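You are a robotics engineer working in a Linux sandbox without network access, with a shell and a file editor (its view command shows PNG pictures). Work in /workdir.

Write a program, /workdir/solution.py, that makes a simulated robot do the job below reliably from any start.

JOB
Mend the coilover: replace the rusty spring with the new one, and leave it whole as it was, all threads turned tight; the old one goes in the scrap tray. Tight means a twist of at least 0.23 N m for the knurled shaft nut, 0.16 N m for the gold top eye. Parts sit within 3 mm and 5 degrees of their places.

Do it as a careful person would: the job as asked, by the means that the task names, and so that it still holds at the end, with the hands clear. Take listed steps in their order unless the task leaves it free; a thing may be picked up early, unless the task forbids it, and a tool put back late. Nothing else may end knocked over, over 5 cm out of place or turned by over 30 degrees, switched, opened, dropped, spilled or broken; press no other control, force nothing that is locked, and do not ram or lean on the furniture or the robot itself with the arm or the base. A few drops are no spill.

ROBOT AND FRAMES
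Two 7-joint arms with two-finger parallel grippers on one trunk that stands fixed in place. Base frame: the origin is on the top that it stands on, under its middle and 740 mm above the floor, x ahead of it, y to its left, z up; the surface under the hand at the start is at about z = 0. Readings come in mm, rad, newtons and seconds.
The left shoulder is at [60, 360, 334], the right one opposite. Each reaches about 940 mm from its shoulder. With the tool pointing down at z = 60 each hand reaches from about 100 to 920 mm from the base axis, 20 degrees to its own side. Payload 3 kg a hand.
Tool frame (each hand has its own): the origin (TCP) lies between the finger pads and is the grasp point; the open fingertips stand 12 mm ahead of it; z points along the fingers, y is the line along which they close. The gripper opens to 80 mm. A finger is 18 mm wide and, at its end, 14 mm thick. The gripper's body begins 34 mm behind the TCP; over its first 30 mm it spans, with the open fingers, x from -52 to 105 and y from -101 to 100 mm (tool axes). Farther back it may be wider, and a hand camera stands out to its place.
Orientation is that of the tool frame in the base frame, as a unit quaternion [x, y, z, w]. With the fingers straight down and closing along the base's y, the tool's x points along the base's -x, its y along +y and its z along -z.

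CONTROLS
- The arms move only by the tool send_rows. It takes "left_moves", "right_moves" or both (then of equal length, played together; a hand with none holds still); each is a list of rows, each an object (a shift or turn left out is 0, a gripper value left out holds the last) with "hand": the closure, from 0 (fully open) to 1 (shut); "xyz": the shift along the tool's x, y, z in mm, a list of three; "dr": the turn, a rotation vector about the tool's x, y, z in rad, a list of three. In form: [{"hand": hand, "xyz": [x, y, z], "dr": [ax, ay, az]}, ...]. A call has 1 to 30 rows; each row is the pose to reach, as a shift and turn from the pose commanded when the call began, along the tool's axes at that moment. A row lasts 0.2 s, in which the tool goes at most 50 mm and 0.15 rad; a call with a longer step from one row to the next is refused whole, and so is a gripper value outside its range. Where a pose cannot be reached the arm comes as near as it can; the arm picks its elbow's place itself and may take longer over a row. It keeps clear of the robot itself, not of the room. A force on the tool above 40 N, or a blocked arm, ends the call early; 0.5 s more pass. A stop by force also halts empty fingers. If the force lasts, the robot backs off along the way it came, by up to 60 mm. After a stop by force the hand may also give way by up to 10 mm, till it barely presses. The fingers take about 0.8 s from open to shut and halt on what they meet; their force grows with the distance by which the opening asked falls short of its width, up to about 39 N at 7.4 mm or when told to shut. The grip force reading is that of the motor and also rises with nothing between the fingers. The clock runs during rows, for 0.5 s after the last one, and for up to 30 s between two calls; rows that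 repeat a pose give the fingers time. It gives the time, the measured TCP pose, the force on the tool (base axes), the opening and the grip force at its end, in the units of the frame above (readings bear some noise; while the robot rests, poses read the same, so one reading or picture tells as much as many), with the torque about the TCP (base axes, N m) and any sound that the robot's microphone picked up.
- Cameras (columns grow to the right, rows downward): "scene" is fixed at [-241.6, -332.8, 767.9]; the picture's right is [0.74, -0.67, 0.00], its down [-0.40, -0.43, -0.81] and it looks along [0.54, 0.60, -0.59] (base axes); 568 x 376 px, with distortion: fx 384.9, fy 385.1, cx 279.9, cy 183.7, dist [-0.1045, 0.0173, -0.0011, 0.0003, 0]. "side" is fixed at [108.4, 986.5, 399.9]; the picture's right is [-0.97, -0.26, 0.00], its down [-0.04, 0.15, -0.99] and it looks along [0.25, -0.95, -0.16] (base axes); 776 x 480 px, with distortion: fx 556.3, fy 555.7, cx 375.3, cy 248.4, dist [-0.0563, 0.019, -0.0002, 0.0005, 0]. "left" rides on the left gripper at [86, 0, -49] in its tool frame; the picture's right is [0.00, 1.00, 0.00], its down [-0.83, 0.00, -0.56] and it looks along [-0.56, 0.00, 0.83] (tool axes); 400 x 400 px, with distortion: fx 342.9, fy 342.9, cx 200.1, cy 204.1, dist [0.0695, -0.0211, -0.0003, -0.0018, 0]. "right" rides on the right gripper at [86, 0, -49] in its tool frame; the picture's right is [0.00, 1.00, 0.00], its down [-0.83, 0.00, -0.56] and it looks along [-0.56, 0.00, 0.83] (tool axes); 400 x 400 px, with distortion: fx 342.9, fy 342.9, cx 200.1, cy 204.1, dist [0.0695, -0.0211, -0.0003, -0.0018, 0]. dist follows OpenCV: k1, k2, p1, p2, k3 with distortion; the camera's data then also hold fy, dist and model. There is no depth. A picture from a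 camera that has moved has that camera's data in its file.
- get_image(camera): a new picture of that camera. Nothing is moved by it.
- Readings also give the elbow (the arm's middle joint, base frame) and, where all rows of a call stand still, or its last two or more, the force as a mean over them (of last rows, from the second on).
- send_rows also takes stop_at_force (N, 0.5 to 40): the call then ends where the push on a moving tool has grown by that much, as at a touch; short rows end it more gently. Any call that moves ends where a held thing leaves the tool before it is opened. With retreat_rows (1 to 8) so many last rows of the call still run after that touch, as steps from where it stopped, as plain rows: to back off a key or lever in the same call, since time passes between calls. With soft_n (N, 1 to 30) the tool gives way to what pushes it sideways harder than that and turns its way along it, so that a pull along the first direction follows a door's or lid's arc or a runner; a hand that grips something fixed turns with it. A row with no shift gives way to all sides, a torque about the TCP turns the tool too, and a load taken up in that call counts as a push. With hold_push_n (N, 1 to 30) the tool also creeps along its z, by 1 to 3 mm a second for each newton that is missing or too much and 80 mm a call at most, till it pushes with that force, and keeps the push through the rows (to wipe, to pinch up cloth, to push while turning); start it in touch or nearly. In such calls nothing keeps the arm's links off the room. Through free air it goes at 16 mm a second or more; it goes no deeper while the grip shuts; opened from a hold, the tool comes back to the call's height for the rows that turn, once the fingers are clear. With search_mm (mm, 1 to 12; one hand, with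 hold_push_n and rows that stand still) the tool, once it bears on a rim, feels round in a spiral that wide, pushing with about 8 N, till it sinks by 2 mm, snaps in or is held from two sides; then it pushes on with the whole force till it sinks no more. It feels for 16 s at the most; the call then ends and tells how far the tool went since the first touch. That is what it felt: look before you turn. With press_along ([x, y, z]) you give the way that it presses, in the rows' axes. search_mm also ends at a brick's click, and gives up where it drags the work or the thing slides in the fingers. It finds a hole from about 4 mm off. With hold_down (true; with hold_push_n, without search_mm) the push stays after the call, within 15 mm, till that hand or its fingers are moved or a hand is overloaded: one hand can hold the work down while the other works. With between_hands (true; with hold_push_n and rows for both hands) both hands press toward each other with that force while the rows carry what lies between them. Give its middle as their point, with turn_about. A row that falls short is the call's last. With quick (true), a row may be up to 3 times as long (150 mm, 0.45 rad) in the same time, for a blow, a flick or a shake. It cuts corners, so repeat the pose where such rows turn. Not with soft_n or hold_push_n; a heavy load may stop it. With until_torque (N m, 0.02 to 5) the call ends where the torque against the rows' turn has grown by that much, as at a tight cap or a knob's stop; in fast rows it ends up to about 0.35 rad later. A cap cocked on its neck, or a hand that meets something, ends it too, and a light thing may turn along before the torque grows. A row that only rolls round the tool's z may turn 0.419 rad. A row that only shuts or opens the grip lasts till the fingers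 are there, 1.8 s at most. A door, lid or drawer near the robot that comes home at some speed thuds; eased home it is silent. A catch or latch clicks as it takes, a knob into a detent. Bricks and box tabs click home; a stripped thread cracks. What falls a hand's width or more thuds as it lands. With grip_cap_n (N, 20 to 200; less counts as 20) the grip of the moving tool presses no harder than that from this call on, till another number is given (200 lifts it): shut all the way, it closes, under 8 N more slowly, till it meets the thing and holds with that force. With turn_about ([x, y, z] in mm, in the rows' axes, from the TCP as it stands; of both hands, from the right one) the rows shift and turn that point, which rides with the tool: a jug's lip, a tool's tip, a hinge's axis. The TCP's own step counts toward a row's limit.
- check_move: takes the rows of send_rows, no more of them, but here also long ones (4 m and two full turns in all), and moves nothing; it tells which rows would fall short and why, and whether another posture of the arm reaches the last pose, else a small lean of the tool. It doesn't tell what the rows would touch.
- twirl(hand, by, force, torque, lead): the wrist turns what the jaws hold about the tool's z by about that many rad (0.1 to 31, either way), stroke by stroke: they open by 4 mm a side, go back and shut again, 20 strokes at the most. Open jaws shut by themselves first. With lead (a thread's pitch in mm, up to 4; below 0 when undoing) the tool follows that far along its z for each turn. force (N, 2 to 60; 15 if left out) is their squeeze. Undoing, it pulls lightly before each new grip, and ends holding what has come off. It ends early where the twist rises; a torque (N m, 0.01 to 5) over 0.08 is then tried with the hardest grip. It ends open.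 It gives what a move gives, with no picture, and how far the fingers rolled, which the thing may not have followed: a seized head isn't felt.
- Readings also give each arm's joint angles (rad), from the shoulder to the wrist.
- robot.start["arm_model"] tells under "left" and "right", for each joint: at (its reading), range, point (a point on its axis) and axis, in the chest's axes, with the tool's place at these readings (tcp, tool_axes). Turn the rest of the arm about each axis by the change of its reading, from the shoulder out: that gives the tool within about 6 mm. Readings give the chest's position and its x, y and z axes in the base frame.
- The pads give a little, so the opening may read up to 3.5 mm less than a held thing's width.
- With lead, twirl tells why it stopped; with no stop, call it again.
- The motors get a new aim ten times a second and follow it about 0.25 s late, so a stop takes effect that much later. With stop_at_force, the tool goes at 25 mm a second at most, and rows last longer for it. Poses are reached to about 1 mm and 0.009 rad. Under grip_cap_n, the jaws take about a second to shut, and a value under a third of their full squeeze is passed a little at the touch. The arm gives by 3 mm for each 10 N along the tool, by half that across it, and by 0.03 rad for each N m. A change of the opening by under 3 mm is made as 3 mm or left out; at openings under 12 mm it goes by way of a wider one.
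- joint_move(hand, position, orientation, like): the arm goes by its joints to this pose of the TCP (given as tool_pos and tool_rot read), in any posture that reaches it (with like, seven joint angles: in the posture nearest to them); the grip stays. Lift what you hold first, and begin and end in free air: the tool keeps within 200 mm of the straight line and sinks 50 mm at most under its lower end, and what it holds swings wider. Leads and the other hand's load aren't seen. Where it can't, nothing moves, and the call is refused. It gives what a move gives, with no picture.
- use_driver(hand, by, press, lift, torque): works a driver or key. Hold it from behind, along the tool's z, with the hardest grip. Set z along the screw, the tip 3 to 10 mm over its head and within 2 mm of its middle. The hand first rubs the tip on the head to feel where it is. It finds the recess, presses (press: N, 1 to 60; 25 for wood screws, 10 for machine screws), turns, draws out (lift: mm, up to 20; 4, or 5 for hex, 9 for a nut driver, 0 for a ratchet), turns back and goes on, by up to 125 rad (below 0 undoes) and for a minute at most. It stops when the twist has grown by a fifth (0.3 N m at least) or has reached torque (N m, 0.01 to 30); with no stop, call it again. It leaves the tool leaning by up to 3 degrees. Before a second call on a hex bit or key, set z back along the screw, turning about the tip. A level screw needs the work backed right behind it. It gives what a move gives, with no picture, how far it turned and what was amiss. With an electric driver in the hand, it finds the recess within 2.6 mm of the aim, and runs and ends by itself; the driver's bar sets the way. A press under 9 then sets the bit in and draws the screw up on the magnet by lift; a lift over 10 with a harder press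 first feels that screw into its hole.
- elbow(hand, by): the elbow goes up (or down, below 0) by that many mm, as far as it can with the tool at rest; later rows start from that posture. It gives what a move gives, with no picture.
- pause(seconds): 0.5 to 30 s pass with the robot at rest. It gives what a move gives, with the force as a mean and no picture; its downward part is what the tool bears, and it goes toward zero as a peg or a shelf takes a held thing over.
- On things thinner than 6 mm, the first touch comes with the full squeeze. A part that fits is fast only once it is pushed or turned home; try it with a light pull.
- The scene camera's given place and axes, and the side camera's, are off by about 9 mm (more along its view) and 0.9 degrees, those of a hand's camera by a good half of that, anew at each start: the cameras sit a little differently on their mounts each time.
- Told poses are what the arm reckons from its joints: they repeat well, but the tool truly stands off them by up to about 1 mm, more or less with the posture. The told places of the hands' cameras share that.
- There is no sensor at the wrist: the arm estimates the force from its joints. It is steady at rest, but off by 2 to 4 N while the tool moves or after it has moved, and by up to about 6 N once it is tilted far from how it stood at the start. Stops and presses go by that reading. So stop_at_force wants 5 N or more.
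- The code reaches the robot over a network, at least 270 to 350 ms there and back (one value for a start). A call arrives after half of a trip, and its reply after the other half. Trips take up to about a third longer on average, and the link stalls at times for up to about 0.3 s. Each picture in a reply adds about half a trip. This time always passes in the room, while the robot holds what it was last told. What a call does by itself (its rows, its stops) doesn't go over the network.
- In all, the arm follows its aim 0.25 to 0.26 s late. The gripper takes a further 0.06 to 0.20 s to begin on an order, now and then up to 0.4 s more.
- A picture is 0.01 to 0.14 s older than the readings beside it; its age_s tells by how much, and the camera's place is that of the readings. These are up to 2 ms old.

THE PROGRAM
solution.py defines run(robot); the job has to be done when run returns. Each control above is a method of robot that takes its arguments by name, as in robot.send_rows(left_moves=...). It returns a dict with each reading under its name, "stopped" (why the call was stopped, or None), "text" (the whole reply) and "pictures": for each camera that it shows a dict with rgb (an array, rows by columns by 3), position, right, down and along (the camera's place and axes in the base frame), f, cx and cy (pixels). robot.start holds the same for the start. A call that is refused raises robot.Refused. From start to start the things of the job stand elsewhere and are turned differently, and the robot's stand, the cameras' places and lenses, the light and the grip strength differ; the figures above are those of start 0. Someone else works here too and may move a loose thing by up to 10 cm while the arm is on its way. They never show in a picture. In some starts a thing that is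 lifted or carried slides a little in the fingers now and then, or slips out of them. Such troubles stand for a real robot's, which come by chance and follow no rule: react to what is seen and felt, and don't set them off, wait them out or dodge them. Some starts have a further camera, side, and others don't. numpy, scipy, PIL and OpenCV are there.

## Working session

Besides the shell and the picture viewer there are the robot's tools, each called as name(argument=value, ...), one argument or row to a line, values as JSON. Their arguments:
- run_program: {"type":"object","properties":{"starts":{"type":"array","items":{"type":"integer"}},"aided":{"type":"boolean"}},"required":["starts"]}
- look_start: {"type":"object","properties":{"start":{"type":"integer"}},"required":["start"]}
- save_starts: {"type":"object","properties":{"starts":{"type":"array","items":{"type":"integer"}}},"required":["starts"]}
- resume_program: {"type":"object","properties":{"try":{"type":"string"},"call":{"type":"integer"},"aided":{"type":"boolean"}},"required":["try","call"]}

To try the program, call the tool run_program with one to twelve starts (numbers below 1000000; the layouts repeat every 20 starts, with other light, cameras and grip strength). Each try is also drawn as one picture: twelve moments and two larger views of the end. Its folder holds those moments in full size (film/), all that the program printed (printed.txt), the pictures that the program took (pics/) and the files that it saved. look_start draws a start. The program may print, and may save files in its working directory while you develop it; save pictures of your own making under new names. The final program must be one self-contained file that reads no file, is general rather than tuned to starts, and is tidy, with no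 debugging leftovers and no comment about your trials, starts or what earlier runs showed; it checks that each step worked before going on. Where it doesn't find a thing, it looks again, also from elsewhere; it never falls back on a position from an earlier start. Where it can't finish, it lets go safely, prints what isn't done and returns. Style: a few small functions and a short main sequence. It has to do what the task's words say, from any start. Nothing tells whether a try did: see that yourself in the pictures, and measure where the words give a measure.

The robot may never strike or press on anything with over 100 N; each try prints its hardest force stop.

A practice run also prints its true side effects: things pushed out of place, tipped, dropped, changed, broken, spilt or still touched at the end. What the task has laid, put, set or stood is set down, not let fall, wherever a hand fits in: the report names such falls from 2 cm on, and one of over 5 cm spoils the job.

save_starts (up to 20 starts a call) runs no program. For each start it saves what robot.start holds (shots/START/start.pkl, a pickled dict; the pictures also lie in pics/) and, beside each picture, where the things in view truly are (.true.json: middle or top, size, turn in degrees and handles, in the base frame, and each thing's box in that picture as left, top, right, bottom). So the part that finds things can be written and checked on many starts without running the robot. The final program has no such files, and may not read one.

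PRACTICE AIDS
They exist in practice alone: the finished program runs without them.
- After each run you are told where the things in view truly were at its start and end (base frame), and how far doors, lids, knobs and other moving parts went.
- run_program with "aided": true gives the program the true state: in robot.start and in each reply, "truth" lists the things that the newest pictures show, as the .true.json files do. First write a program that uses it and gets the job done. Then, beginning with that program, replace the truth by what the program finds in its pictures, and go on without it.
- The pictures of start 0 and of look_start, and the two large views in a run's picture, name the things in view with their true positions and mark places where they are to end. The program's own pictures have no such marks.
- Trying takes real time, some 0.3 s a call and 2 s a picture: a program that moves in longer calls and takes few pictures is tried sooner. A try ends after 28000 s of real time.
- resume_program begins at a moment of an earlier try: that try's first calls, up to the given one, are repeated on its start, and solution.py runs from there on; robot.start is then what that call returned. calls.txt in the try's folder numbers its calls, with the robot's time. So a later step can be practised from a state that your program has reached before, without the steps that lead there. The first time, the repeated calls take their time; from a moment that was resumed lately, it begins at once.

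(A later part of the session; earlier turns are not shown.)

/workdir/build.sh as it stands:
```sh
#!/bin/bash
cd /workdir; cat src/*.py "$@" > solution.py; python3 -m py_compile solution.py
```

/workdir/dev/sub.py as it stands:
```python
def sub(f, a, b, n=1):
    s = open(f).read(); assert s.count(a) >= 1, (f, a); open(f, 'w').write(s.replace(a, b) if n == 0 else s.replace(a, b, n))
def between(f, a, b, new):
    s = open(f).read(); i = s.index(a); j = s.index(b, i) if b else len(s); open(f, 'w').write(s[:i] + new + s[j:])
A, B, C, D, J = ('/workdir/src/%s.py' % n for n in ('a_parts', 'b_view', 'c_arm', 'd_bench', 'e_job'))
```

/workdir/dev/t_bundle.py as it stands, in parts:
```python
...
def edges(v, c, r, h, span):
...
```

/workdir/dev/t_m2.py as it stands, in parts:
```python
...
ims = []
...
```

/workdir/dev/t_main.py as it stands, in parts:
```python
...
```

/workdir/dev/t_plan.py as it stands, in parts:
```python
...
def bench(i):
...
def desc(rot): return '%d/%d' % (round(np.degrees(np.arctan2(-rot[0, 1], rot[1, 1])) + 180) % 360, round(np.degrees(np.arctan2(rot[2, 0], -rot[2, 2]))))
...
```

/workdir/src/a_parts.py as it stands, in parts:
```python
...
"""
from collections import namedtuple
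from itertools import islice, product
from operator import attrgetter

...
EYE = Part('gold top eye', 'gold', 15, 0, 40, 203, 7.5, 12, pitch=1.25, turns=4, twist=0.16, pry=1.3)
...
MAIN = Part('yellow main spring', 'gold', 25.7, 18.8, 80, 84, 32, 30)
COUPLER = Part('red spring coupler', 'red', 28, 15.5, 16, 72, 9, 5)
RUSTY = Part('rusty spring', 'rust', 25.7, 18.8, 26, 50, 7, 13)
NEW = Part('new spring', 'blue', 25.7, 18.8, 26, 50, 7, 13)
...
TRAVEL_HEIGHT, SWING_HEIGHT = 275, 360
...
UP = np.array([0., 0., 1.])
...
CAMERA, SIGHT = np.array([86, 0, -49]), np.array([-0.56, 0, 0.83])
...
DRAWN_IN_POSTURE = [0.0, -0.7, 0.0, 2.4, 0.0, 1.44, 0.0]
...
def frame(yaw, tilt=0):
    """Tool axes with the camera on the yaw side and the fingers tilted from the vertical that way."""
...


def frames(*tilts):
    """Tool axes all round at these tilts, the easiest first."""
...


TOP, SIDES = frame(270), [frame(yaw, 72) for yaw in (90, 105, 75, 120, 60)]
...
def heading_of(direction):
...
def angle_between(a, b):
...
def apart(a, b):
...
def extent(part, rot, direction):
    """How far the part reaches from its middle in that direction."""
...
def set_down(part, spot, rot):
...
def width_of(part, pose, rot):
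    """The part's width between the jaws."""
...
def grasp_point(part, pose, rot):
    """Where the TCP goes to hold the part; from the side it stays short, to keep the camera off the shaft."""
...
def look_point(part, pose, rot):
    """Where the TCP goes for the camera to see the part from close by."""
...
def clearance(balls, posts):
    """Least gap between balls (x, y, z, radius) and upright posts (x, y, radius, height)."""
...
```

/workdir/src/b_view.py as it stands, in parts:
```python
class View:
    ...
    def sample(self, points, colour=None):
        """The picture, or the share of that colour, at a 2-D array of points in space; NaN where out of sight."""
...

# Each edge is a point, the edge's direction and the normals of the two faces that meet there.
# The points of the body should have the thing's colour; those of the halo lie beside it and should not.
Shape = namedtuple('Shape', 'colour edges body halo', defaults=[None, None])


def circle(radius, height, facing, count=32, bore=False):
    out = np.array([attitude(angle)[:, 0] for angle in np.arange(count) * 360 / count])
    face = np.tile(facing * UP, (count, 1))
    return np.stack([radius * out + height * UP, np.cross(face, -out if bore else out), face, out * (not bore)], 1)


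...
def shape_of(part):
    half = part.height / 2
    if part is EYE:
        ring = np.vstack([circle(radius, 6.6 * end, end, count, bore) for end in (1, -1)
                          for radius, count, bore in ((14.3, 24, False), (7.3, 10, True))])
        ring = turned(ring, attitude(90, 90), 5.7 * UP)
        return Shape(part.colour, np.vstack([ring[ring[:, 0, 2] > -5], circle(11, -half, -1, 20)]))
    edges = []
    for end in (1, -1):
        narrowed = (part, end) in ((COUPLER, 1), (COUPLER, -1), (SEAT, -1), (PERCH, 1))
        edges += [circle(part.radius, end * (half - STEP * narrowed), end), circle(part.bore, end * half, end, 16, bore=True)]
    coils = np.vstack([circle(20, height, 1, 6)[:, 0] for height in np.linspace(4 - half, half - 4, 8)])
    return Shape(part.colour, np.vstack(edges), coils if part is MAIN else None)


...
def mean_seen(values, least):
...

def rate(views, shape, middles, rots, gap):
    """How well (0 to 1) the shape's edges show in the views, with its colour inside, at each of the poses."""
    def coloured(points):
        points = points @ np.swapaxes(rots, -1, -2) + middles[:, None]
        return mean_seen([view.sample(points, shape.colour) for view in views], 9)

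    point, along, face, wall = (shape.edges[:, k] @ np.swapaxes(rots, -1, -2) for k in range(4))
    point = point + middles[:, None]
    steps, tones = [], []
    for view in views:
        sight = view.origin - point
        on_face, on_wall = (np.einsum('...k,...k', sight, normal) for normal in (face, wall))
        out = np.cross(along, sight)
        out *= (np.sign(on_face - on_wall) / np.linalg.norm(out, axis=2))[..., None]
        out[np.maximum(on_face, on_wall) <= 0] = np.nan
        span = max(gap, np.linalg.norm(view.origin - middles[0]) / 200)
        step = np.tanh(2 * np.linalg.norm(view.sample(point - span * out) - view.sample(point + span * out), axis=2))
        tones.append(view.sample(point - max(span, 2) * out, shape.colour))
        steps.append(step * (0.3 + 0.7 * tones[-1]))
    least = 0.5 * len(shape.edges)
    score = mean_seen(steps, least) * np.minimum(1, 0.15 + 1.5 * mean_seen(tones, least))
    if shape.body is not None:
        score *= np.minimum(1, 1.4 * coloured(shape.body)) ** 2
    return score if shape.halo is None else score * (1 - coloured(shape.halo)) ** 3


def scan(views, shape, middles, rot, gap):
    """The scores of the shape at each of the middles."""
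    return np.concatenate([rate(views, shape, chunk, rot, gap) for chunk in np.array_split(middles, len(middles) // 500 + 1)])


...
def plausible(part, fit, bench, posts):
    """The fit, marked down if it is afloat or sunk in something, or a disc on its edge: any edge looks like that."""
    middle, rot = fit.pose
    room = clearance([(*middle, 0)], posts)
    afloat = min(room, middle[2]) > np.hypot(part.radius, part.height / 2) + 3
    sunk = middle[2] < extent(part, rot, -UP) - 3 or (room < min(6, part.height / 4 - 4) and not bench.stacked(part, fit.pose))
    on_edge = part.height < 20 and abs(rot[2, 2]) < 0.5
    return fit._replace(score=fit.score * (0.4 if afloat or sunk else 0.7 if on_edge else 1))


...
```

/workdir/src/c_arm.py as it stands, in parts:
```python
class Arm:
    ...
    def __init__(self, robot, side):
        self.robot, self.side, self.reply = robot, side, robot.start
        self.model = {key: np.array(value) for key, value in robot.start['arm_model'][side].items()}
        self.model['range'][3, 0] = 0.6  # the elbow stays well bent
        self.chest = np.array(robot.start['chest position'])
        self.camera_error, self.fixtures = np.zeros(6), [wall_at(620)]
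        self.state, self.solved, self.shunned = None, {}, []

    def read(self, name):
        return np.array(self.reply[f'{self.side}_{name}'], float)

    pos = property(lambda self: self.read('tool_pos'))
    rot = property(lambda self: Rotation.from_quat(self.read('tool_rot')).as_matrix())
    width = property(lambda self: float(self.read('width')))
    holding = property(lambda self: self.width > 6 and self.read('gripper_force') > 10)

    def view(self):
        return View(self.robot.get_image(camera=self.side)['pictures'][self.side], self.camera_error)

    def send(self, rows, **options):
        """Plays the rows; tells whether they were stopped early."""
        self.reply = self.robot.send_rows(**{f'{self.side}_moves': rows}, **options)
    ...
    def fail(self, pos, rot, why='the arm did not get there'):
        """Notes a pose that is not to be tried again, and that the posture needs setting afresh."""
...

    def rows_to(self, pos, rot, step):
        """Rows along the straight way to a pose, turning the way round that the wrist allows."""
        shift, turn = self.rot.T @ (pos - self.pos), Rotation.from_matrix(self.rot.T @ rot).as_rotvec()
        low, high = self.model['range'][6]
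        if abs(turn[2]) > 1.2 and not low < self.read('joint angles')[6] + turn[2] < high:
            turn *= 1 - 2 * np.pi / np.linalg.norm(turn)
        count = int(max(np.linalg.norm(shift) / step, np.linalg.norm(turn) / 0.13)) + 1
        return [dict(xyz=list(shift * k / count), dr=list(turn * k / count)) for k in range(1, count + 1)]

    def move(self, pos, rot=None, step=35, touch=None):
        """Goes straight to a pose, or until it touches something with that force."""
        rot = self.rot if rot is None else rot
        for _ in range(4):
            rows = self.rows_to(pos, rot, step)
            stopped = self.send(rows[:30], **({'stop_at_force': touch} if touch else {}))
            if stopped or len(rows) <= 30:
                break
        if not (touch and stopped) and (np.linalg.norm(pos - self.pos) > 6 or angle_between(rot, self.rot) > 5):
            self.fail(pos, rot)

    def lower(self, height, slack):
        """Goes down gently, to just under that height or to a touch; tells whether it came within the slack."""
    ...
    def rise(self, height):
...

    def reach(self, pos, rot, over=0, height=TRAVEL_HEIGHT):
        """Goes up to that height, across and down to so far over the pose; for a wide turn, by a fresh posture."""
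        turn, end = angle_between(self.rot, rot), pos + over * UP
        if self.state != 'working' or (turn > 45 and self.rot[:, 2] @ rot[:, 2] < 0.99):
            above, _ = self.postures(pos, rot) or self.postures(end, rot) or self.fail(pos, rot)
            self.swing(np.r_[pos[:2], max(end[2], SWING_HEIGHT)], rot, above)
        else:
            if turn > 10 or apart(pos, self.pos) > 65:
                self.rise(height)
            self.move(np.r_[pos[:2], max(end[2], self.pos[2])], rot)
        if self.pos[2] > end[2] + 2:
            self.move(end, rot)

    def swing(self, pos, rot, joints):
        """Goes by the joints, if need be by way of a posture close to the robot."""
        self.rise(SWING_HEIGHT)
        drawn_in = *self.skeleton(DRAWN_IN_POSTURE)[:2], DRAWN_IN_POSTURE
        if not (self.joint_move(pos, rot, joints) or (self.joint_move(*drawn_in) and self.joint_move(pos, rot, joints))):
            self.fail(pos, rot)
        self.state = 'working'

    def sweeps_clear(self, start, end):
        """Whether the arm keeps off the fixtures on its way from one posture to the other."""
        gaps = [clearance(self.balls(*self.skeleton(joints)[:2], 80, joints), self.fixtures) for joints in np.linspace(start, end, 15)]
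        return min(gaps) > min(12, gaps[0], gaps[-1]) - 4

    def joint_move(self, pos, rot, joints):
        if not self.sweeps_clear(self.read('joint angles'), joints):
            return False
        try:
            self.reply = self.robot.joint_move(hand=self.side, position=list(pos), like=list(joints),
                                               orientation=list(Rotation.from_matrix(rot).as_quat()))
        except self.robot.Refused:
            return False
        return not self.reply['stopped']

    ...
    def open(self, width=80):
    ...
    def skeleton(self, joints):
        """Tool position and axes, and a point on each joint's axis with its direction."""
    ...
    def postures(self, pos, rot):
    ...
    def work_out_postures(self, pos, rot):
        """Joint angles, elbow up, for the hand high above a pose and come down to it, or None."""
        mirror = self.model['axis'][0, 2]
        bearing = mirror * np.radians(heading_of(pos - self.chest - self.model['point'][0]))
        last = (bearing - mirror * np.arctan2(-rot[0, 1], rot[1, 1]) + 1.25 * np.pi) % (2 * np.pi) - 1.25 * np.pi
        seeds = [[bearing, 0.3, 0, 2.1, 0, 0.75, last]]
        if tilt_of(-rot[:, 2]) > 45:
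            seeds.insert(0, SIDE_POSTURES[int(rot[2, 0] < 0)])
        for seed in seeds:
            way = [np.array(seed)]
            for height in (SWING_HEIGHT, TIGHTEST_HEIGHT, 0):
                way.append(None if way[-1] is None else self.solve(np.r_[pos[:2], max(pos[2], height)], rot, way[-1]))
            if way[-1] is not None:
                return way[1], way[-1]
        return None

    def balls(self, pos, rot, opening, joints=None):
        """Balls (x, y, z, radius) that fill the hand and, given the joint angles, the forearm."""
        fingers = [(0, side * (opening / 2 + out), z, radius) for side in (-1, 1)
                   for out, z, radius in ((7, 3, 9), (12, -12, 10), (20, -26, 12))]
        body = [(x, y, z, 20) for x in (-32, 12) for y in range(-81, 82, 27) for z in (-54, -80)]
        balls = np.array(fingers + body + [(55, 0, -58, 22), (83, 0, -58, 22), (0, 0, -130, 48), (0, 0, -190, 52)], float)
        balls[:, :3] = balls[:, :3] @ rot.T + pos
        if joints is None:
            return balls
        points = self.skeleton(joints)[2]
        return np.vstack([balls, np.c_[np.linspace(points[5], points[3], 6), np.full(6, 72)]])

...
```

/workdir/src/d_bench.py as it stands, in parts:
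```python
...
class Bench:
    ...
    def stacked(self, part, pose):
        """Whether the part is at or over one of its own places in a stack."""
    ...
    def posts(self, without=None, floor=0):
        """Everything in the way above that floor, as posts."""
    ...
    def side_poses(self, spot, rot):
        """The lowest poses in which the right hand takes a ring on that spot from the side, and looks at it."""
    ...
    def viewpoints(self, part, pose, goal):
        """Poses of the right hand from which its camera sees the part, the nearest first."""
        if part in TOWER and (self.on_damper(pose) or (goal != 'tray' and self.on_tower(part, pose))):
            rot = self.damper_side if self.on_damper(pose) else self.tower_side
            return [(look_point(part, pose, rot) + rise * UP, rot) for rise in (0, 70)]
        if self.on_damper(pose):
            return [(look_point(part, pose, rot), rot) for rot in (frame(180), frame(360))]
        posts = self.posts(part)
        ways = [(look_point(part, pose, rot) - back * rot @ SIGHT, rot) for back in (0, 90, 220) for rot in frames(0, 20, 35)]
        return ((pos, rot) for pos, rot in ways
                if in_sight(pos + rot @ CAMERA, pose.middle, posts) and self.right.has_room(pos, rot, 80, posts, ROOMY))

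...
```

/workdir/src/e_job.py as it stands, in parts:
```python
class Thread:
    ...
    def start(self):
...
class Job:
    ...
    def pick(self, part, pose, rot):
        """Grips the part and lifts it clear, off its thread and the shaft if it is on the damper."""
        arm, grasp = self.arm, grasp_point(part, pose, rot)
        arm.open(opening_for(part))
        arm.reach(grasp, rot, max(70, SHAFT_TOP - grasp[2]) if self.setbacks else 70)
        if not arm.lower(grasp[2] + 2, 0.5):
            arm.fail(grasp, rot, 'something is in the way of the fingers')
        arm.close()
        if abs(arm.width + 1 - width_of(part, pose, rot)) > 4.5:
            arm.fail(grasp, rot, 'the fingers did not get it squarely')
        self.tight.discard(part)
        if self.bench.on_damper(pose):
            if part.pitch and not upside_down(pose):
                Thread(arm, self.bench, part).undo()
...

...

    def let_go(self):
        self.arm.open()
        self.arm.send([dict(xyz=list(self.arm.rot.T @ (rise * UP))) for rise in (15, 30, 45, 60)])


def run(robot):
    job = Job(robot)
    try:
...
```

```bash
cd /workdir && cp -r src src_v4 && python3 - <<'E'
exec(open('dev/sub.py').read())
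# arm
between(C, '    def rows_to(', '    def move(', '''    def rows_to(self, pos, rot, step=35):
        """Rows along the straight way to a pose."""
        shift, turn = self.rot.T @ (pos - self.pos), Rotation.from_matrix(self.rot.T @ rot).as_rotvec()
        count = int(max(np.linalg.norm(shift) / step, np.linalg.norm(turn) / 0.13)) + 1
        return [dict(xyz=list(shift * k / count), dr=list(turn * k / count)) for k in range(1, count + 1)]

''')
between(C, '    def reach(', '    def sweeps_clear(', '''    def reach(self, pos, rot, over=0, height=TRAVEL_HEIGHT):
        """Goes up to that height, across and down to so far over the pose; for a wide turn, by the joints."""
        turn, end = angle_between(self.rot, rot), pos + over * UP
        above, _ = self.postures(pos, rot) or self.postures(end, rot) or self.fail(pos, rot)
        if (self.state != 'working' or abs(above - self.joints).max() > 1.9
                or (turn > 45 and self.rot[:, 2] @ rot[:, 2] < 0.99)):
            self.swing(np.r_[pos[:2], max(end[2], SWING_HEIGHT)], rot, above)
        else:
            if turn > 10 or apart(pos, self.pos) > 65:
                self.rise(height)
            self.move(np.r_[pos[:2], max(end[2], self.pos[2])], rot)
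        if self.pos[2] > end[2] + 2:
            self.move(end, rot)

    def swing(self, pos, rot, joints):
        """Goes up and back from the wall as far as it can, and on by the joints, if need be close to the robot."""
        x, y, z = *self.pos[:2], max(self.pos[2], SWING_HEIGHT)
        for clear in np.array([(x, y, z), (min(x, 440), y, z)]):
            if np.linalg.norm(clear - self.pos) > 15 and (self.send(self.rows_to(clear, self.rot)) or self.pos[2] < 120):
                self.fail(pos, rot)
        drawn_in = *self.skeleton(DRAWN_IN_POSTURE)[:2], DRAWN_IN_POSTURE
        if not (self.joint_move(pos, rot, joints) or (self.joint_move(*drawn_in) and self.joint_move(pos, rot, joints))):
            self.fail(pos, rot)
        self.state = 'working'

''')
sub(C, "self.sweeps_clear(self.read('joint angles'), joints)", "self.sweeps_clear(self.joints, joints)")
sub(C, "    width = property(", "    joints = property(lambda self: self.read('joint angles'))\n    width = property(")
sub(C, "        self.chest = np.array(robot.start['chest position'])\n", "        self.chest, self.mirror = np.array(robot.start['chest position']), self.model['axis'][0, 2]\n")
sub(C, """        mirror = self.model['axis'][0, 2]
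        bearing = mirror * np.radians(heading_of(pos - self.chest - self.model['point'][0]))
        last = (bearing - mirror * np""", """        bearing = self.mirror * np.radians(heading_of(pos - self.chest - self.model['point'][0]))
        last = (bearing - self.mirror * np""")
sub(C, "            if way[-1] is not None:\n", "            if way[-1] is not None and abs(np.array(way)[:, 2]).max() < 0.9:\n")
sub(C, """        points = self.skeleton(joints)[2]
        return np.vstack([balls, np.c_[np.linspace(points[5], points[3], 6), np.full(6, 72)]])""",
"""        _, _, points, directions = self.skeleton(joints)
        fork = points[5] + 85 * self.mirror * directions[5]  # the forearm holds the wrist from one side
        return np.vstack([balls] + [np.linspace((*start, radius), (*points[3], 72), 6) for start, radius in ((points[5], 72), (fork, 55))])""")
# view
sub(B, "    sunk = middle[2] < extent(part, rot, -UP) - 3 or (room < min(6, part.height / 4 - 4) and not bench.stacked(part, fit.pose))",
       "    buried = part is not MAIN and room < part.height / 4 - 4 and not bench.stacked(part, fit.pose)\n    sunk = middle[2] < extent(part, rot, -UP) - 3")
sub(B, "0.4 if afloat or sunk else", "0.4 if afloat or buried or sunk else")
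sub(D, "        ways = [(look_point(part, pose, rot) - back * rot @ SIGHT, rot) for back in (0, 90, 220) for rot in frames(0, 20, 35)]",
       "        backs = (70, 220, 0) if part is MAIN else (0, 90, 220)\n        ways = [(look_point(part, pose, rot) - back * rot @ SIGHT, rot) for back in backs for rot in frames(0, 20, 35)]")
# job
sub(J, """        if abs(arm.width + 1 - width_of(part, pose, rot)) > 4.5:""", """        width = width_of(part, pose, rot)
        if not (13.6 if part is EYE else width) - 5.5 < arm.width < width + 3.5:  # the eye may turn its flats to the jaws""")
sub(J, """    def let_go(self):
        self.arm.open()
""", """    def let_go(self):
        \"\"\"Sets down whatever the hand still holds, and draws the hand up.\"\"\"
        with suppress(Retry):
            if self.arm.holding:
                self.arm.lower(0, 0)
        self.arm.open()
""")
sub(A, "from collections import namedtuple\n", "from collections import namedtuple\nfrom contextlib import suppress\n")
E
cd dev; export OMP_NUM_THREADS=1; python3 - <<'E'
from t_plan import *
b, R, L = bench(0); print(R.mirror, L.mirror)
for arm, pos, yaw, tilt, ax in ((R, (519.2, 101.3, 35.3), 270, 0, (368, 120)), (R, (521.8, 109, 42), 238, 0, (368, 120)), (R, (441.6, 20, 14.9), 0, 0, (318, 70)), (R, (522.1, 2.7, 51.9), 270, 35, (368, 120)),
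                                (L, (520.1, 103.2, 35.9), 62, 50, (368, 120)), (L, (538.6, 137.2, 76.9), 42, 20, (368, 120)), (R, (520.4, .3, 18.8), 45, 0, (368, 120))):
    q = arm.postures(np.array(pos), frame(yaw, tilt))[1]
    print(round(clearance(arm.balls(np.array(pos), frame(yaw, tilt), 50, q)[-12:], [(*ax, 6, 208), (*ax, 27, 192)])), end=' ')
print()
for x in (218, 268, 318, 368):
    for y in (-30, 20, 70, 120, 170, 220):
        ax = np.array([x, y, 0.]); bad = []
        for yaw, dx, dy, z in ((180, 0, 45, 340), (180, 0, 0, 270), (360, 0, 0, 270), (360, 0, -45, 340), (270, -25, -35, 285), (270, -25, 35, 285), (270, 20, 0, 270), (270, 0, 0, 270), (180, 0, 0, 247), (360, 0, 0, 247), (270, 0, 0, 178)):
            if not R.postures(ax + z * UP - frame(yaw) @ [dx, dy, 0], frame(yaw)): bad.append((yaw, dx, dy, z))
        for r in SIDES:
            for part in (MAIN, COUPLER, RUSTY):
                pose = set_down(part, ax + part.level * UP, np.eye(3))
                for p in (grasp_point(part, pose, r), look_point(part, pose, r), look_point(part, pose, r) + 70 * UP):
                    if not R.postures(p, r): bad.append(desc(r))
        if bad: print(x, y, sorted(set(map(str, bad))))
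for x in (280, 380, 220, 330): print([bool(R.postures(np.array([x, y, 480.]), frame(180, 22))) for y in (-230, 0, 230)])
E
python3 t_m2.py 042_start244 748 790 863 958; python3 t_main.py main '042_start244' 041_start235 034_start207
```

```text
1.0 -1.0
-21 -14 -25 -17 3 -10 29 
218 -30 ['105/72', '60/72', '75/72', '90/72']
218 20 ['105/72', '60/72', '75/72', '90/72']
218 70 ['60/72', '75/72']
218 120 ['60/72', '75/72']
218 170 ['60/72', '75/72']
218 220 ['75/72']
268 -30 ['60/72', '75/72', '90/72']
268 20 ['60/72', '75/72', '90/72']
268 70 ['60/72', '75/72']
268 120 ['60/72', '75/72']
268 170 ['60/72', '75/72']
268 220 ['60/72', '75/72']
318 -30 ['60/72', '75/72', '90/72']
318 20 ['60/72']
318 70 ['60/72']
318 120 ['60/72']
318 170 ['60/72', '75/72']
318 220 ['60/72', '75/72']
368 -30 ['60/72']
368 20 ['60/72']
368 70 ['60/72']
368 120 ['60/72']
368 170 ['60/72']
368 220 ['60/72']
[True, True, True]
[True, True, False]
[True, True, True]
[True, True, True]
748 guess [276. 160.  40.] fit 0.51 [305.8 188.3  25.7] 90 true [282. 181.  26.] 90 0.56 [280.9 181.3  26. ] plaus 0.56 room -12 [('0.61', array([316., 200.])), ('0.55', array([291., 205.])), ('0.50', array([266., 175.]))]
790 guess [286.8 207.3  25.7] fit 0.54 [252.9 160.4  25.7] 90 true [282. 181.  26.] 90 0.62 [281.5 181.7  26. ] plaus 0.62 room -12 [('0.64', array([247., 162.])), ('0.46', array([287., 197.])), ('0.44', array([272., 157.]))]
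863 guess [258.  214.   25.7] fit 0.53 [311.4 197.6  25.7] 90 true [282. 181.  26.] 90 0.63 [281.4 182.   26. ] plaus 0.63 room -12 [('0.57', array([313., 199.])), ('0.55', array([298., 174.])), ('0.44', array([273., 154.]))]
958 guess [264. 166.  40.] fit 0.43 [277.4 171.   25.7] 90 true [282. 181.  26.] 90 0.57 [280.6 181.2  26. ] plaus 0.57 room -12 [('0.65', array([304., 196.])), ('0.58', array([284., 206.])), ('0.57', array([324., 206.]))]
042_start244 0.69 0.44(637:29) 0.58 0.66 0.64 0.63 0.51(748:24) 0.66 0.54(790:35) 0.61 0.57 0.53(863:33) 0.33(885:15) 0.66
041_start235 0.67 0.00(655:182) 0.51(679:7) 0.45 0.53(708:14) 0.36(761:19) 0.40 0.51(862:15) 0.38 0.58 0.40 0.51(934:8) 0.38 0.38
034_start207 0.68 0.67 0.67 0.59 0.68 0.77 0.68 0.69
```

```bash
cd /workdir && python3 - <<'E'
exec(open('dev/sub.py').read())
sub(C, """        above, _ = self.postures(pos, rot) or self.postures(end, rot) or self.fail(pos, rot)
        if (self.state != 'working' or abs(above - self.joints).max() > 1.9
                or (turn > 45 and self.rot[:, 2] @ rot[:, 2] < 0.99)):
            self.swing(np.r_[pos[:2], max(end[2], SWING_HEIGHT)], rot, above)
""", """        postures = self.postures(pos, rot) or self.postures(end, rot)
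        if (self.state != 'working' or (turn > 45 and self.rot[:, 2] @ rot[:, 2] < 0.99)
                or (postures and abs(postures[0] - self.joints).max() > 1.9)):
            self.swing(np.r_[pos[:2], max(end[2], SWING_HEIGHT)], rot, (postures or self.fail(pos, rot))[0])
""")
sub(J, "for x in (280, 380, 220, 330):", "for x in (280, 350, 220, 315):")
sub(B, """    def coloured(points):
        points = points @ np.swapaxes(rots, -1, -2) + middles[:, None]
        return mean_seen([view.sample(points, shape.colour) for view in views], 9)
""", """    def coloured(points, least):
        points = points @ np.swapaxes(rots, -1, -2) + middles[:, None]
        return mean_seen([view.sample(points, shape.colour) for view in views], least)
""")
sub(B, "1.4 * coloured(shape.body)) ** 2", "1.4 * coloured(shape.body, 1.7 * len(shape.body))) ** 2")
sub(B, "coloured(shape.halo))", "coloured(shape.halo, 9))")
E
cd dev; export OMP_NUM_THREADS=1; python3 t_m2.py 042_start244 637 748 790 863 885 958; python3 t_main.py main '042_start244' 041_start235 034_start207 042_start240 042_start245
```

```text
637 guess [220. 100.  40.] fit 0.44 [277.1 155.6  40. ] 0 true [282. 181.  26.] 90 0.56 [281.  178.4  26. ] plaus 0.56 room -12 [('0.52', array([275., 155.])), ('0.49', array([295., 175.])), ('0.41', array([275., 170.]))]
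748 guess [276. 160.  40.] fit 0.51 [305.8 188.3  25.7] 90 true [282. 181.  26.] 90 0.56 [280.9 181.3  26. ] plaus 0.56 room -12 [('0.61', array([316., 200.])), ('0.55', array([291., 205.])), ('0.50', array([266., 175.]))]
790 guess [286.8 207.3  25.7] fit 0.54 [252.9 160.4  25.7] 90 true [282. 181.  26.] 90 0.62 [281.5 181.7  26. ] plaus 0.62 room -12 [('0.64', array([247., 162.])), ('0.46', array([287., 197.])), ('0.44', array([272., 157.]))]
863 guess [258.  214.   25.7] fit 0.53 [311.4 197.6  25.7] 90 true [282. 181.  26.] 90 0.63 [281.4 182.   26. ] plaus 0.63 room -12 [('0.57', array([313., 199.])), ('0.55', array([298., 174.])), ('0.44', array([273., 154.]))]
885 guess [311.4 197.6  25.7] fit 0.33 [289.5 194.3  25.7] 90 true [282. 181.  26.] 90 0.65 [281.2 181.5  26. ] plaus 0.65 room -12 [('0.62', array([266., 163.])), ('0.57', array([251., 178.])), ('0.45', array([241., 158.]))]
958 guess [264. 166.  40.] fit 0.43 [277.4 171.   25.7] 90 true [282. 181.  26.] 90 0.57 [280.6 181.2  26. ] plaus 0.57 room -12 [('0.65', array([304., 196.])), ('0.58', array([284., 206.])), ('0.48', array([264., 176.]))]
042_start244 0.69 0.44(637:29) 0.58 0.66 0.64 0.63 0.51(748:24) 0.66 0.54(790:35) 0.61 0.57 0.53(863:33) 0.33(885:15) 0.66
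041_start235 0.67 0.00(655:182) 0.51(679:7) 0.45 0.53(708:14) 0.36(761:19) 0.40 0.51(862:15) 0.38 0.58 0.40 0.51(934:8) 0.38 0.38
034_start207 0.68 0.67 0.67 0.59 0.68 0.77 0.68 0.69
042_start240 0.65 0.66 0.63 0.65 0.75 0.76 0.64
042_start245 0.70 0.70 0.78 0.78 0.70
```

View /workdir/m.png

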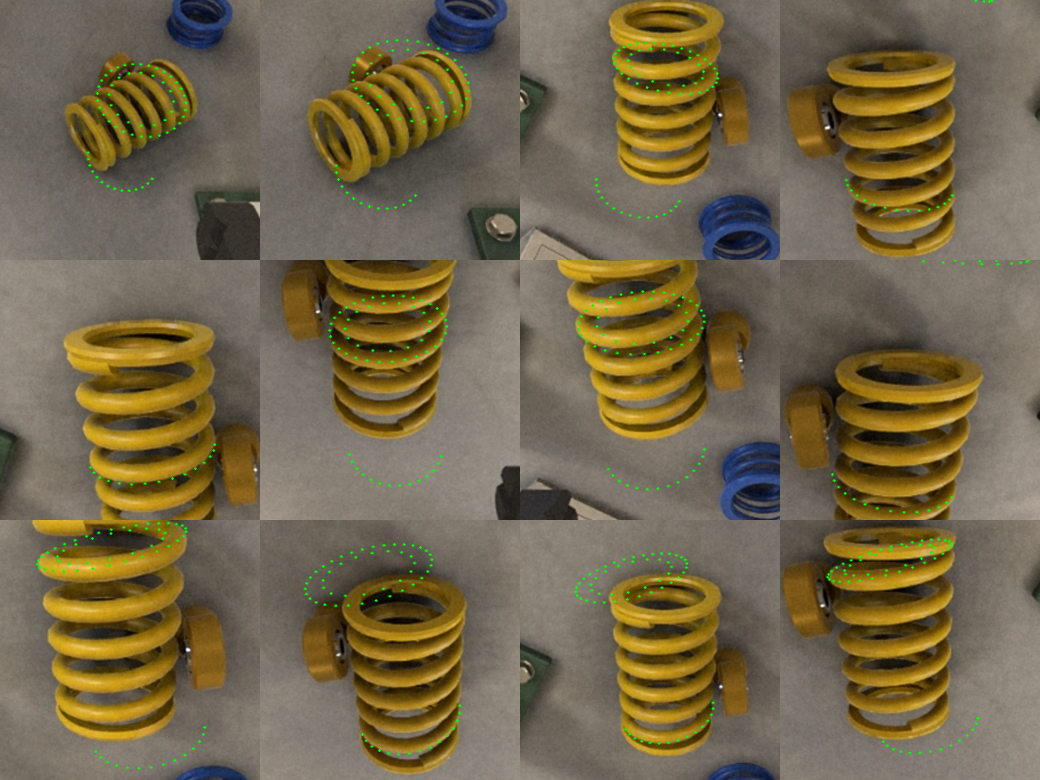

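```bash
cd /workdir && python3 - <<'E'
exec(open('dev/sub.py').read())
between(B, "# Each edge is a point", "def circle(", """# Each edge is a point, the edge's direction and the normals of the two faces that meet there.
# The points of the halo lie beside the thing and should not have its colour.
# A coiled thing has many edges that look alike: its colour has to end at its outline.
Shape = namedtuple('Shape', 'colour edges halo coiled', defaults=[None, False])


""")
sub(B, """    coils = np.vstack([circle(20, height, 1, 6)[:, 0] for height in np.linspace(4 - half, half - 4, 8)])
    return Shape(part.colour, np.vstack(edges), coils if part is MAIN else None)""", """    return Shape(part.colour, np.vstack(edges), coiled=part is MAIN)""")
between(B, "def rate(", "def scan(", '''def rate(views, shape, middles, rots, gap):
    """How well (0 to 1) the shape's edges show in the views, with its colour inside, at each of the poses."""
    point, along, face, wall = (shape.edges[:, k] @ np.swapaxes(rots, -1, -2) for k in range(4))
    point = point + middles[:, None]
    steps, tones, outlines = [], [], []
    for view in views:
        sight = view.origin - point
        on_face, on_wall = (np.einsum('...k,...k', sight, normal) for normal in (face, wall))
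        out = np.cross(along, sight)
        out *= (np.sign(on_face - on_wall) / np.linalg.norm(out, axis=2))[..., None]
        out[np.maximum(on_face, on_wall) <= 0] = np.nan
        span = max(gap, np.linalg.norm(view.origin - middles[0]) / 200)
        step = np.tanh(2 * np.linalg.norm(view.sample(point - span * out) - view.sample(point + span * out), axis=2))
        tones.append(view.sample(point - max(span, 2) * out, shape.colour))
        steps.append(step * (0.3 + 0.7 * tones[-1]))
        if shape.coiled:
            inside, beyond = (np.max([view.sample(point + way * depth * out, shape.colour) for depth in (5, 9)], axis=0) for way in (-1, 1))
            outlines.append(np.where(on_face * on_wall < 0, inside * (1 - beyond), np.nan))
    least = 0.5 * len(shape.edges)
    score = mean_seen(steps, least) * np.minimum(1, 0.15 + 1.5 * mean_seen(tones, least))
    if shape.coiled:
        score *= np.minimum(1, 1.5 * mean_seen(outlines, least))
    if shape.halo is not None:
        halo = shape.halo @ np.swapaxes(rots, -1, -2) + middles[:, None]
        score *= (1 - mean_seen([view.sample(halo, shape.colour) for view in views], 9)) ** 3
    return score


''')
E
cd dev; export OMP_NUM_THREADS=1; python3 t_m2.py 042_start244 637 748 790 863 885 958; python3 t_main.py main '042_start244' 041_start235 034_start207 '042_start24[05678]' '042_start25*'
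```

```text
637 guess [220. 100.  40.] fit 0.56 [281.1 178.6  25.7] 90 true [282. 181.  26.] 90 0.56 [281.  178.4  26. ] plaus 0.56 room -12 [('0.41', array([275., 160.])), ('0.40', array([285., 165.])), ('0.34', array([290., 165.]))]
748 guess [276. 160.  40.] fit 0.55 [280.9 181.3  25.7] 90 true [282. 181.  26.] 90 0.56 [280.9 181.3  26. ] plaus 0.56 room -12 [('0.44', array([266., 190.])), ('0.35', array([266., 175.])), ('0.32', array([281., 200.]))]
790 guess [286.8 207.3  25.7] fit 0.62 [281.  181.4  25.7] 90 true [282. 181.  26.] 90 0.62 [281.5 181.7  26. ] plaus 0.62 room -12 [('0.34', array([277., 157.])), ('0.32', array([267., 192.])), ('0.29', array([277., 197.]))]
863 guess [258.  214.   25.7] fit 0.36 [277.  191.5  25.7] 90 true [282. 181.  26.] 90 0.63 [281.4 182.   26. ] plaus 0.63 room -12 [('0.45', array([273., 154.])), ('0.39', array([288., 164.])), ('0.38', array([298., 174.]))]
885 guess [311.4 197.6  25.7] fit 0.66 [281.2 181.5  25.7] 90 true [282. 181.  26.] 90 0.65 [281.2 181.5  26. ] plaus 0.65 room -12 [('0.38', array([266., 193.])), ('0.30', array([276., 203.])), ('0.30', array([286., 168.]))]
958 guess [264. 166.  40.] fit 0.43 [276.8 184.8  25.7] 90 true [282. 181.  26.] 90 0.57 [280.6 181.1  26. ] plaus 0.57 room -12 [('0.34', array([264., 176.])), ('0.34', array([264., 191.])), ('0.29', array([279., 201.]))]
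042_start244 0.69 0.56 0.65 0.66 0.64 0.63 0.55 0.66 0.62 0.61 0.61 0.36(863:11) 0.66 0.63
041_start235 0.67 0.01(655:179) 0.51(679:7) 0.48 0.46 0.34(761:7) 0.40 0.51 0.48(874:7) 0.58 0.40 0.52 0.38 0.48(957:7)
034_start207 0.68 0.67 0.67 0.59 0.68 0.77 0.68 0.69
042_start240 0.65 0.66 0.63 0.65 0.75 0.76 0.64
042_start245 0.70 0.70 0.78 0.78 0.70
042_start246 0.70 0.75 0.72 0.72
042_start247 0.66 0.65 0.66 0.67
042_start248 0.69 0.72 0.71 0.68
042_start250 0.69 0.69 0.75 0.76 0.70
042_start251 0.69 0.76 0.75 0.70
042_start254 0.72 0.72 0.73 0.72
042_start255 0.70 0.78 0.77 0.70
```

```bash
cd /workdir/dev; export OMP_NUM_THREADS=1; time python3 t_plan.py 0 60 2>&1 | cut -c1-150
```

```text
0 [318. 170.] 90 tower [480  60] 120 |  |  r255/0>210/0 |  r150/20>240/20 | carries 18 13s
1 [268.  70.] 90 tower [ 440 -160] 105 |  |  r180/20>195/20 |  l240/0>270/0 r270/0>255/0 | carries 19 23s
2 [368. -30.] 90 tower [ 560 -180] 105 |  |  r270/0>210/0 |  r270/0>270/0 | carries 18 19s
3 [268. 170.] 90 tower [ 420 -160] 90 |  |  r270/0>300/0 |  l210/50>330/50 r0/20>270/20 | carries 19 23s
4 [368.  70.] 90 tower [520 -40] 75 |  |  r270/0>240/0 |  r270/0>270/0 | carries 18 3s
5 [368. 120.] 90 tower [ 540 -220] 75 |  |  r315/0>180/0 |  r270/0>315/0 | carries 18 17s
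6 [318. 170.] 90 tower [480  20] 90 |  |  r255/0>225/0 |  r15/20>240/20 | carries 18 7s
7 [368. 220.] 90 tower [ 540 -140] 90 |  |  r270/0>300/0 |  r45/35>270/35 | carries 18 12s
8 [318. 120.] 90 tower [ 460 -260] 90 |  |  r270/0>210/0 |  r270/20>270/20 | carries 18 25s
9 [318.  70.] 90 tower [480 -40] 105 |  |  r270/20>255/20 |  r195/0>270/0 | carries 18 10s
10 [268. 120.] 90 tower [420  40] 90 |  |  r180/35>195/35 |  r165/20>255/20 | carries 18 8s
11 [368. 120.] 90 tower [ 500 -120] 105 |  |  r270/0>300/0 |  r180/20>270/20 | carries 18 10s
12 [318.  20.] 90 tower [ 480 -100] 90 |  |  r270/20>150/20 |  r270/0>270/0 | carries 18 12s
13 [368.  20.] 90 tower [ 520 -240] 90 |  |  r270/0>210/0 |  r270/20>270/20 | carries 18 19s
14 [268.  20.] 105 tower [ 540 -380] 60 |  |  r195/0>15/0 |  r180/20>315/20 | carries 18 39s
15 [318.  70.] 90 tower [ 560 -140] 105 |  |  r270/0>300/0 |  r270/0>270/0 | carries 18 11s
16 [218.  70.] 105 tower [400 -20] 120 |  |  r0/20>240/20 |  l30/50>195/50 r180/20>345/20 | carries 19 16s
17 [368.  70.] 90 tower [ 500 -340] 90 |  |  r270/0>225/0 |  r270/20>270/20 | carries 18 19s
18 [368.  70.] 90 tower [ 460 -360] 90 |  |  r270/0>315/0 |  r285/35>270/35 | carries 18 24s
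19 [268.  70.] 90 tower [420 -20] 90 |  |  r270/35>225/35 |  r270/20>270/20 | carries 18 5s
20 [268.  70.] 90 tower [420 -40] 90 |  |  r255/0>300/0 |  r180/20>0/20 | carries 18 45s
21 [368. 120.] 90 tower [ 520 -340] 90 |  |  r270/0>225/0 |  r180/20>270/20 | carries 18 24s
22 [318.  20.] 90 tower [520 -40] 75 |  |  r270/0>300/0 |  r270/20>15/20 | carries 18 15s
23 [368. 120.] 90 tower [ 540 -240] 90 |  |  r270/0>135/0 |  r0/20>270/20 | carries 18 16s
24 [268.  70.] 90 tower [ 540 -220] 90 |  |  r270/0>150/0 |  r165/50>300/50 | carries 18 60s
25 [268. -30.] none for new spring damper
26 [318.  20.] 90 tower [ 480 -180] 105 |  |  r0/20>195/20 |  r270/20>255/20 | carries 18 9s
27 [368.  70.] 75 tower [ 460 -340] 90 |  |  r270/0>195/0 |  r300/20>255/20 | carries 18 16s
28 [368. 170.] 90 tower [560 100] 90 |  |  r270/0>240/0 |  r195/0>270/0 | carries 18 3s
29 [218.  70.] 105 tower [ 380 -100] 120 |  |  r270/20>225/20 |  r195/50>285/50 | carries 18 9s
30 [268.  70.] 90 tower [ 520 -100] 90 |  |  r270/0>300/0 |  r225/50>300/50 | carries 18 33s
31 [368. -30.] 90 tower [280 280] 90 |  |  r270/0>255/0 |  r180/20>225/20 | carries 18 13s
32 [268.  70.] 90 tower [420 -20] 90 |  |  r270/20>210/20 |  r270/20>270/20 | carries 18 22s
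33 [318.  70.] 90 tower [480 -40] 75 |  |  r270/0>300/0 |  r0/20>0/20 | carries 18 19s
34 [218. 170.] none for new spring damper
35 [268.  70.] 90 tower [420 -20] 90 |  |  r270/35>195/35 |  r60/20>270/20 | carries 18 24s
36 [268.  70.] 90 tower [420 -20] 90 |  |  r270/35>210/35 |  r180/20>270/20 | carries 18 12s
37 [368. 120.] 90 tower [500 -80] 120 |  |  r255/0>225/0 |  r315/20>240/20 | carries 18 13s
38 [318.  20.] 90 tower [ 480 -120] 105 |  |  r0/20>210/20 |  r0/20>0/20 | carries 18 13s
39 [318.  70.] 90 tower [ 500 -280] 90 |  |  r270/0>225/0 |  r210/20>270/20 | carries 18 38s
40 [368. 120.] 90 tower [ 460 -360] 90 |  |  r270/0>300/0 |  r210/0>270/0 | carries 18 24s
41 [368. 120.] 90 tower [ 560 -220] 90 |  |  r270/0>240/0 |  r0/20>270/20 | carries 18 19s
42 [368.  70.] 90 tower [540 -40] 120 |  |  r270/0>240/0 |  r315/0>270/0 | carries 18 3s
43 [368. -30.] 90 tower [280 280] 90 |  |  r270/0>240/0 |  r270/0>270/0 | carries 18 23s
44 [268.  70.] 90 tower [ 520 -340] 75 |  |  r270/0>15/0 |  r195/35>270/35 | carries 18 34s
45 [318.  70.] 90 tower [ 560 -260] 90 |  |  r270/0>240/0 |  r180/20>270/20 | carries 18 14s
46 [368. -30.] 90 tower [ 460 -380] 90 |  |  r270/0>210/0 |  r270/0>270/0 | carries 18 21s
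47 [368. 120.] 90 tower [ 460 -340] 90 |  |  r270/0>225/0 |  r270/0>270/0 | carries 18 26s
48 [318.  70.] 90 tower [480 -40] 90 |  |  r0/20>180/20 |  r165/35>330/35 | carries 18 10s
49 [318.  70.] 90 tower [480 -40] 90 |  |  r270/20>225/20 |  r90/50>255/50 | carries 18 17s
50 [368. 170.] 90 tower [500 -80] 90 |  |  r270/0>210/0 |  r180/20>270/20 | carries 18 5s
51 [368.  70.] 90 tower [ 520 -240] 90 |  |  r270/0>240/0 |  r270/0>270/0 | carries 18 18s
52 [368.  70.] 75 tower [500 -60] 90 |  |  r270/0>210/0 |  r15/20>30/20 | carries 18 3s
53 [218. 120.] 90 tower [380  40] 90 |  |  r270/0>210/0 |  l90/50>135/50 r0/20>270/20 | carries 19 41s
54 [268.  70.] 90 tower [ 480 -340] 90 |  |  r270/0>225/0 |  r270/20>270/20 | carries 18 63s
55 [368. 170.] 90 tower [520  80] 90 |  |  r270/0>225/0 |  r300/20>270/20 | carries 18 2s
56 [368. -30.] 90 tower [ 520 -180] 120 |  |  r270/0>315/0 |  r195/0>270/0 | carries 18 21s
57 [368.  70.] 90 tower [520 -40] 90 |  |  r270/0>210/0 |  r0/20>270/20 | carries 18 2s
58 [268. 170.] 90 tower [420 100] 90 |  |  r270/0>210/0 |  r180/20>270/20 | carries 18 4s
59 [318. 170.] the springs cannot be reached from the side
real	8m57.932s
user	17m42.670s
sys	0m0.267s
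```

```bash
cd /workdir/dev; export OMP_NUM_THREADS=1; grep -h "^survey" ../runs/04[012]*/log.txt | sed 's/ err.*side/ side/; s/cam.*//' | awk '{print}' | sort -u -k3,4 | head -30; cat > t_why.py <<'E'
from t_plan import *
np.set_printoptions(precision=0)
def why(b, R, spot, rot):
    po = b.posts(NEW)
    for pos, _ in b.side_poses(np.array(spot, float), rot):
        q = R.postures(pos, rot)
        if not q: print('noIK'); continue
        bl = R.balls(pos, rot, 80, q[1]); G = np.array([[clearance([x], [p]) for p in po] for x in bl]); i, j = np.unravel_index(G.argmin(), G.shape)
        print(pos, 'gap %.0f' % G.min(), 'ball', i - len(bl), bl[i], 'post', po[j], 'w/o fork %.0f' % G[:-6].min())
for i, spot in ((5, (220, 120, 0)), (4, (220, 100, 0))):
    b, R, L = bench(i); why(b, R, spot, SIDES[0])
b, R, L = bench(59); print(b.axis, b.leaflet.middle, b.tray.middle, b.poses[NEW].middle)
for r in SIDES[:3]: why(b, R, b.axis, r)
E
python3 t_why.py
```

```text
survey t50 [217.3  70.6] err [-0.7  0.6] tray [4.9 3.9] new [5.9 1.5] leaf [5.6 3.1] tower [420 -20] 120/72 
survey t50 [217.7  70.7] side 105/72 tower [400 -20] 120/72 
survey t53 [266.2 118.7] side 90/72 tower [420  60] 90/72 
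survey t56 [266.6  20.8] side 105/72 tower [ 540 -380] 60/72 
survey t51 [267.7 170.7] side 90/72 tower [ 400 -140] 90/72 
survey t50 [267.8 170.8] err [-0.2  0.8] tray [2.7 4.1] new [2.3 0.5] leaf [6.2 3.1] tower [ 400 -140] 90/72 
survey t52 [268.1  71.1] err [0.1 1.1] tray [6.6 7.6] new [6.6 5.6] leaf [9.3 4.9] tower [ 440 -160] 120/72 
survey t53 [268.3  21.6] side 105/72 tower [ 540 -380] 60/72 
survey t54 [268.3  21.9] side 105/72 tower [ 540 -380] 60/72 
survey t54 [268.5  21.7] err [0.5 1.7] tray [4.  6.7] new [4.8 4.2] leaf [8.1 4.7] tower [ 540 -380] 60/72 
survey t50 [268.9  68.9] err [ 0.9 -1.1] tray [4.9 4.4] new [4.2 0.4] leaf [ 7.5 -1.2] tower [420  60] 90/72 
survey t52 [316.9 170.9] side 90/72 tower [180 160] 90/72 
survey t52 [317.   18.6] side 90/72 tower [480 -20] 90/72 
survey t53 [317.2  18.6] err [-0.8 -1.4] tray [ 4.5 -0.5] new [ 3.5 -3.2] leaf [ 8.8 -0.9] tower [480 -20] 90/72 
survey t50 [317.5  71. ] side 90/72 tower [ 560 -140] 105/72 
survey t53 [317.9 171.6] side 90/72 tower [460 -40] 120/72 
survey t52 [318.1  70.5] side 90/72 tower [ 560 -140] 105/72 
survey t56 [318.3  70.5] err [0.3 0.5] tray [3.9 0.1] new [ 4.6 -0.2] leaf [ 26.6 -10.8] tower [560 -80] 120/72 
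survey t59 [318.4 119. ] side 90/72 tower [180 120] 90/72 
survey t56 [319.3  71. ] err [1.3 1. ] tray [3.9 1.6] new [ 4.3 -0. ] leaf [8.4 0.4] tower [460  60] 90/72 
survey t51 [366.8 120.2] side 90/72 tower [220 120] 90/72 
survey t53 [367.  120.2] side 90/72 tower [220 120] 90/72 
survey t51 [367.1  69.9] side 90/72 tower [220 100] 90/72 
survey t54 [367.3  20.1] side 90/72 tower [200  60] 105/72 
survey t53 [367.3  69.5] err [-0.7 -0.5] tray [ 4.6 -0.9] new [ 3.3 -1.4] leaf [15.2  2.7] tower [220 100] 90/72 
survey t52 [367.4  20.3] err [-0.6  0.3] tray [5.4 1.2] new [4.4 0. ] leaf [13.   0.9] tower [200  60] 105/72 
survey t51 [368.1  69.2] err [ 0.1 -0.8] tray [6.8 1.7] new [4.3 1.2] leaf [10.6  0.7] tower [220 100] 90/72 
survey t52 [368.6 220.3] side 90/72 tower [220 220] 90/72 
survey t54 [368.7 -30.4] err [ 0.7 -0.4] tray [-5.6  2.5] new [-1.6 -0. ] leaf [ 2.  -1.9] tower [220 100] 90/72 
[220. 116.  70.] gap 22 ball -32 [301.  55.  56.  20.] post [335.  72.   8.  14.] w/o fork 22
[220.  63. 114.] gap 30 ball -8 [ 158. -211.  552.   72.] post [  60. -360.   98.  450.] w/o fork 30
[220.  96.  70.] gap 22 ball -32 [301.  35.  56.  20.] post [335.  22.   8.  14.] w/o fork 22
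[220.  43. 114.] gap 26 ball -9 [ 171. -198.  482.   72.] post [  60. -360.   98.  450.] w/o fork 26
[318. 170.   0.] [411. 300.   0.] [ 348. -128.    0.] [332. 306.  13.]
[318. 166.  70.] gap -24 ball -32 [399. 105.  56.  20.] post [406. 113.  14.  60.] w/o fork -24
[318. 113. 114.] gap 10 ball -32 [399.  52. 100.  20.] post [422.  89.  14. 100.] w/o fork 10
[319. 166.  70.] gap -26 ball -31 [419. 104.  64.  20.] post [426. 109.  14. 100.] w/o fork -26
[333. 115. 114.] gap -20 ball -32 [427.  77. 100.  20.] post [422.  89.  14. 100.] w/o fork -20
noIK
noIK
```

```bash
cd /workdir && python3 - <<'E'
exec(open('dev/sub.py').read())
between(C, "        fork = points[5]", "    def has_room", """        fork = points[5] + 85 * self.mirror * directions[5]  # the forearm holds the wrist from one side
        return np.vstack([balls, (*fork, 52), np.c_[np.linspace(points[5], points[3], 6), np.full(6, 72)]])

""")
E
cd dev; export OMP_NUM_THREADS=1; time python3 t_plan.py 0 20 2>&1 | cut -c1-150; python3 t_plan.py 25 26;  python3 t_plan.py 34 35
```

```text
0 [318. 170.] 90 tower [480  60] 120 |  |  r255/0>210/0 |  r315/0>255/0 | carries 18 11s
1 [268.  70.] 90 tower [ 440 -160] 105 |  |  r180/20>195/20 |  r180/20>255/20 | carries 18 12s
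2 [368. -30.] 90 tower [ 520 -200] 120 |  |  r270/0>210/0 |  r270/0>270/0 | carries 18 14s
3 [268. 170.] 90 tower [ 420 -160] 90 |  |  r270/0>300/0 |  l210/50>45/50 r150/0>270/0 | carries 19 20s
4 [368.  70.] 90 tower [220 100] 90 |  |  r270/0>240/0 |  r270/0>270/0 | carries 18 1s
5 [368. 120.] 90 tower [220 120] 90 |  |  r270/0>180/0 |  r270/0>270/0 | carries 18 2s
6 [318. 170.] 90 tower [180 160] 90 |  |  r270/0>225/0 |  r15/20>270/20 | carries 18 2s
7 [368. 220.] 90 tower [220 220] 90 |  |  r285/0>300/0 |  r90/20>210/20 | carries 18 4s
8 [318. 120.] 90 tower [ 460 -260] 90 |  |  r270/0>210/0 |  r270/20>270/20 | carries 18 11s
9 [318.  70.] 90 tower [480 -20] 90 |  |  r270/20>255/20 |  r195/0>270/0 | carries 18 5s
10 [268. 120.] 90 tower [420  40] 90 |  |  r180/35>195/35 |  r285/0>270/0 | carries 18 7s
11 [368. 120.] 90 tower [220 120] 90 |  |  r270/0>300/0 |  r180/20>270/20 | carries 18 2s
12 [318.  20.] 90 tower [480 -80] 90 |  |  r270/20>150/20 |  r270/0>270/0 | carries 18 6s
13 [368.  20.] 90 tower [180 160] 90 |  |  r270/0>210/0 |  r270/20>270/20 | carries 18 10s
14 [268.  20.] 105 tower [ 540 -380] 60 |  |  r195/0>15/0 |  r270/0>195/0 | carries 18 28s
15 [318.  70.] 90 tower [ 560 -140] 105 |  |  r270/0>300/0 |  r285/0>270/0 | carries 18 9s
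16 [218.  70.] 105 tower [400 -20] 120 |  |  r0/20>240/20 |  l30/50>180/50 r180/20>345/20 | carries 19 12s
17 [368.  70.] 90 tower [220 100] 90 |  |  r270/0>225/0 |  r270/20>270/20 | carries 18 1s
18 [368.  70.] 90 tower [220 100] 90 |  |  r270/0>315/0 |  r285/35>270/35 | carries 18 1s
19 [268.  70.] 90 tower [420 -20] 90 |  |  r270/35>225/35 |  r210/20>270/20 | carries 18 3s
25 [268. -30.] 105 tower [ 480 -220] 90 |  |  r90/35>225/35 |  r165/20>15/20 | carries 18 7s
34 [218. 170.] none for new spring damper
real	1m22.224s
user	2m40.592s
sys	0m0.108s
```

```bash
cd /workdir && ./build.sh dev/log.py
```

```text
(no output)
```

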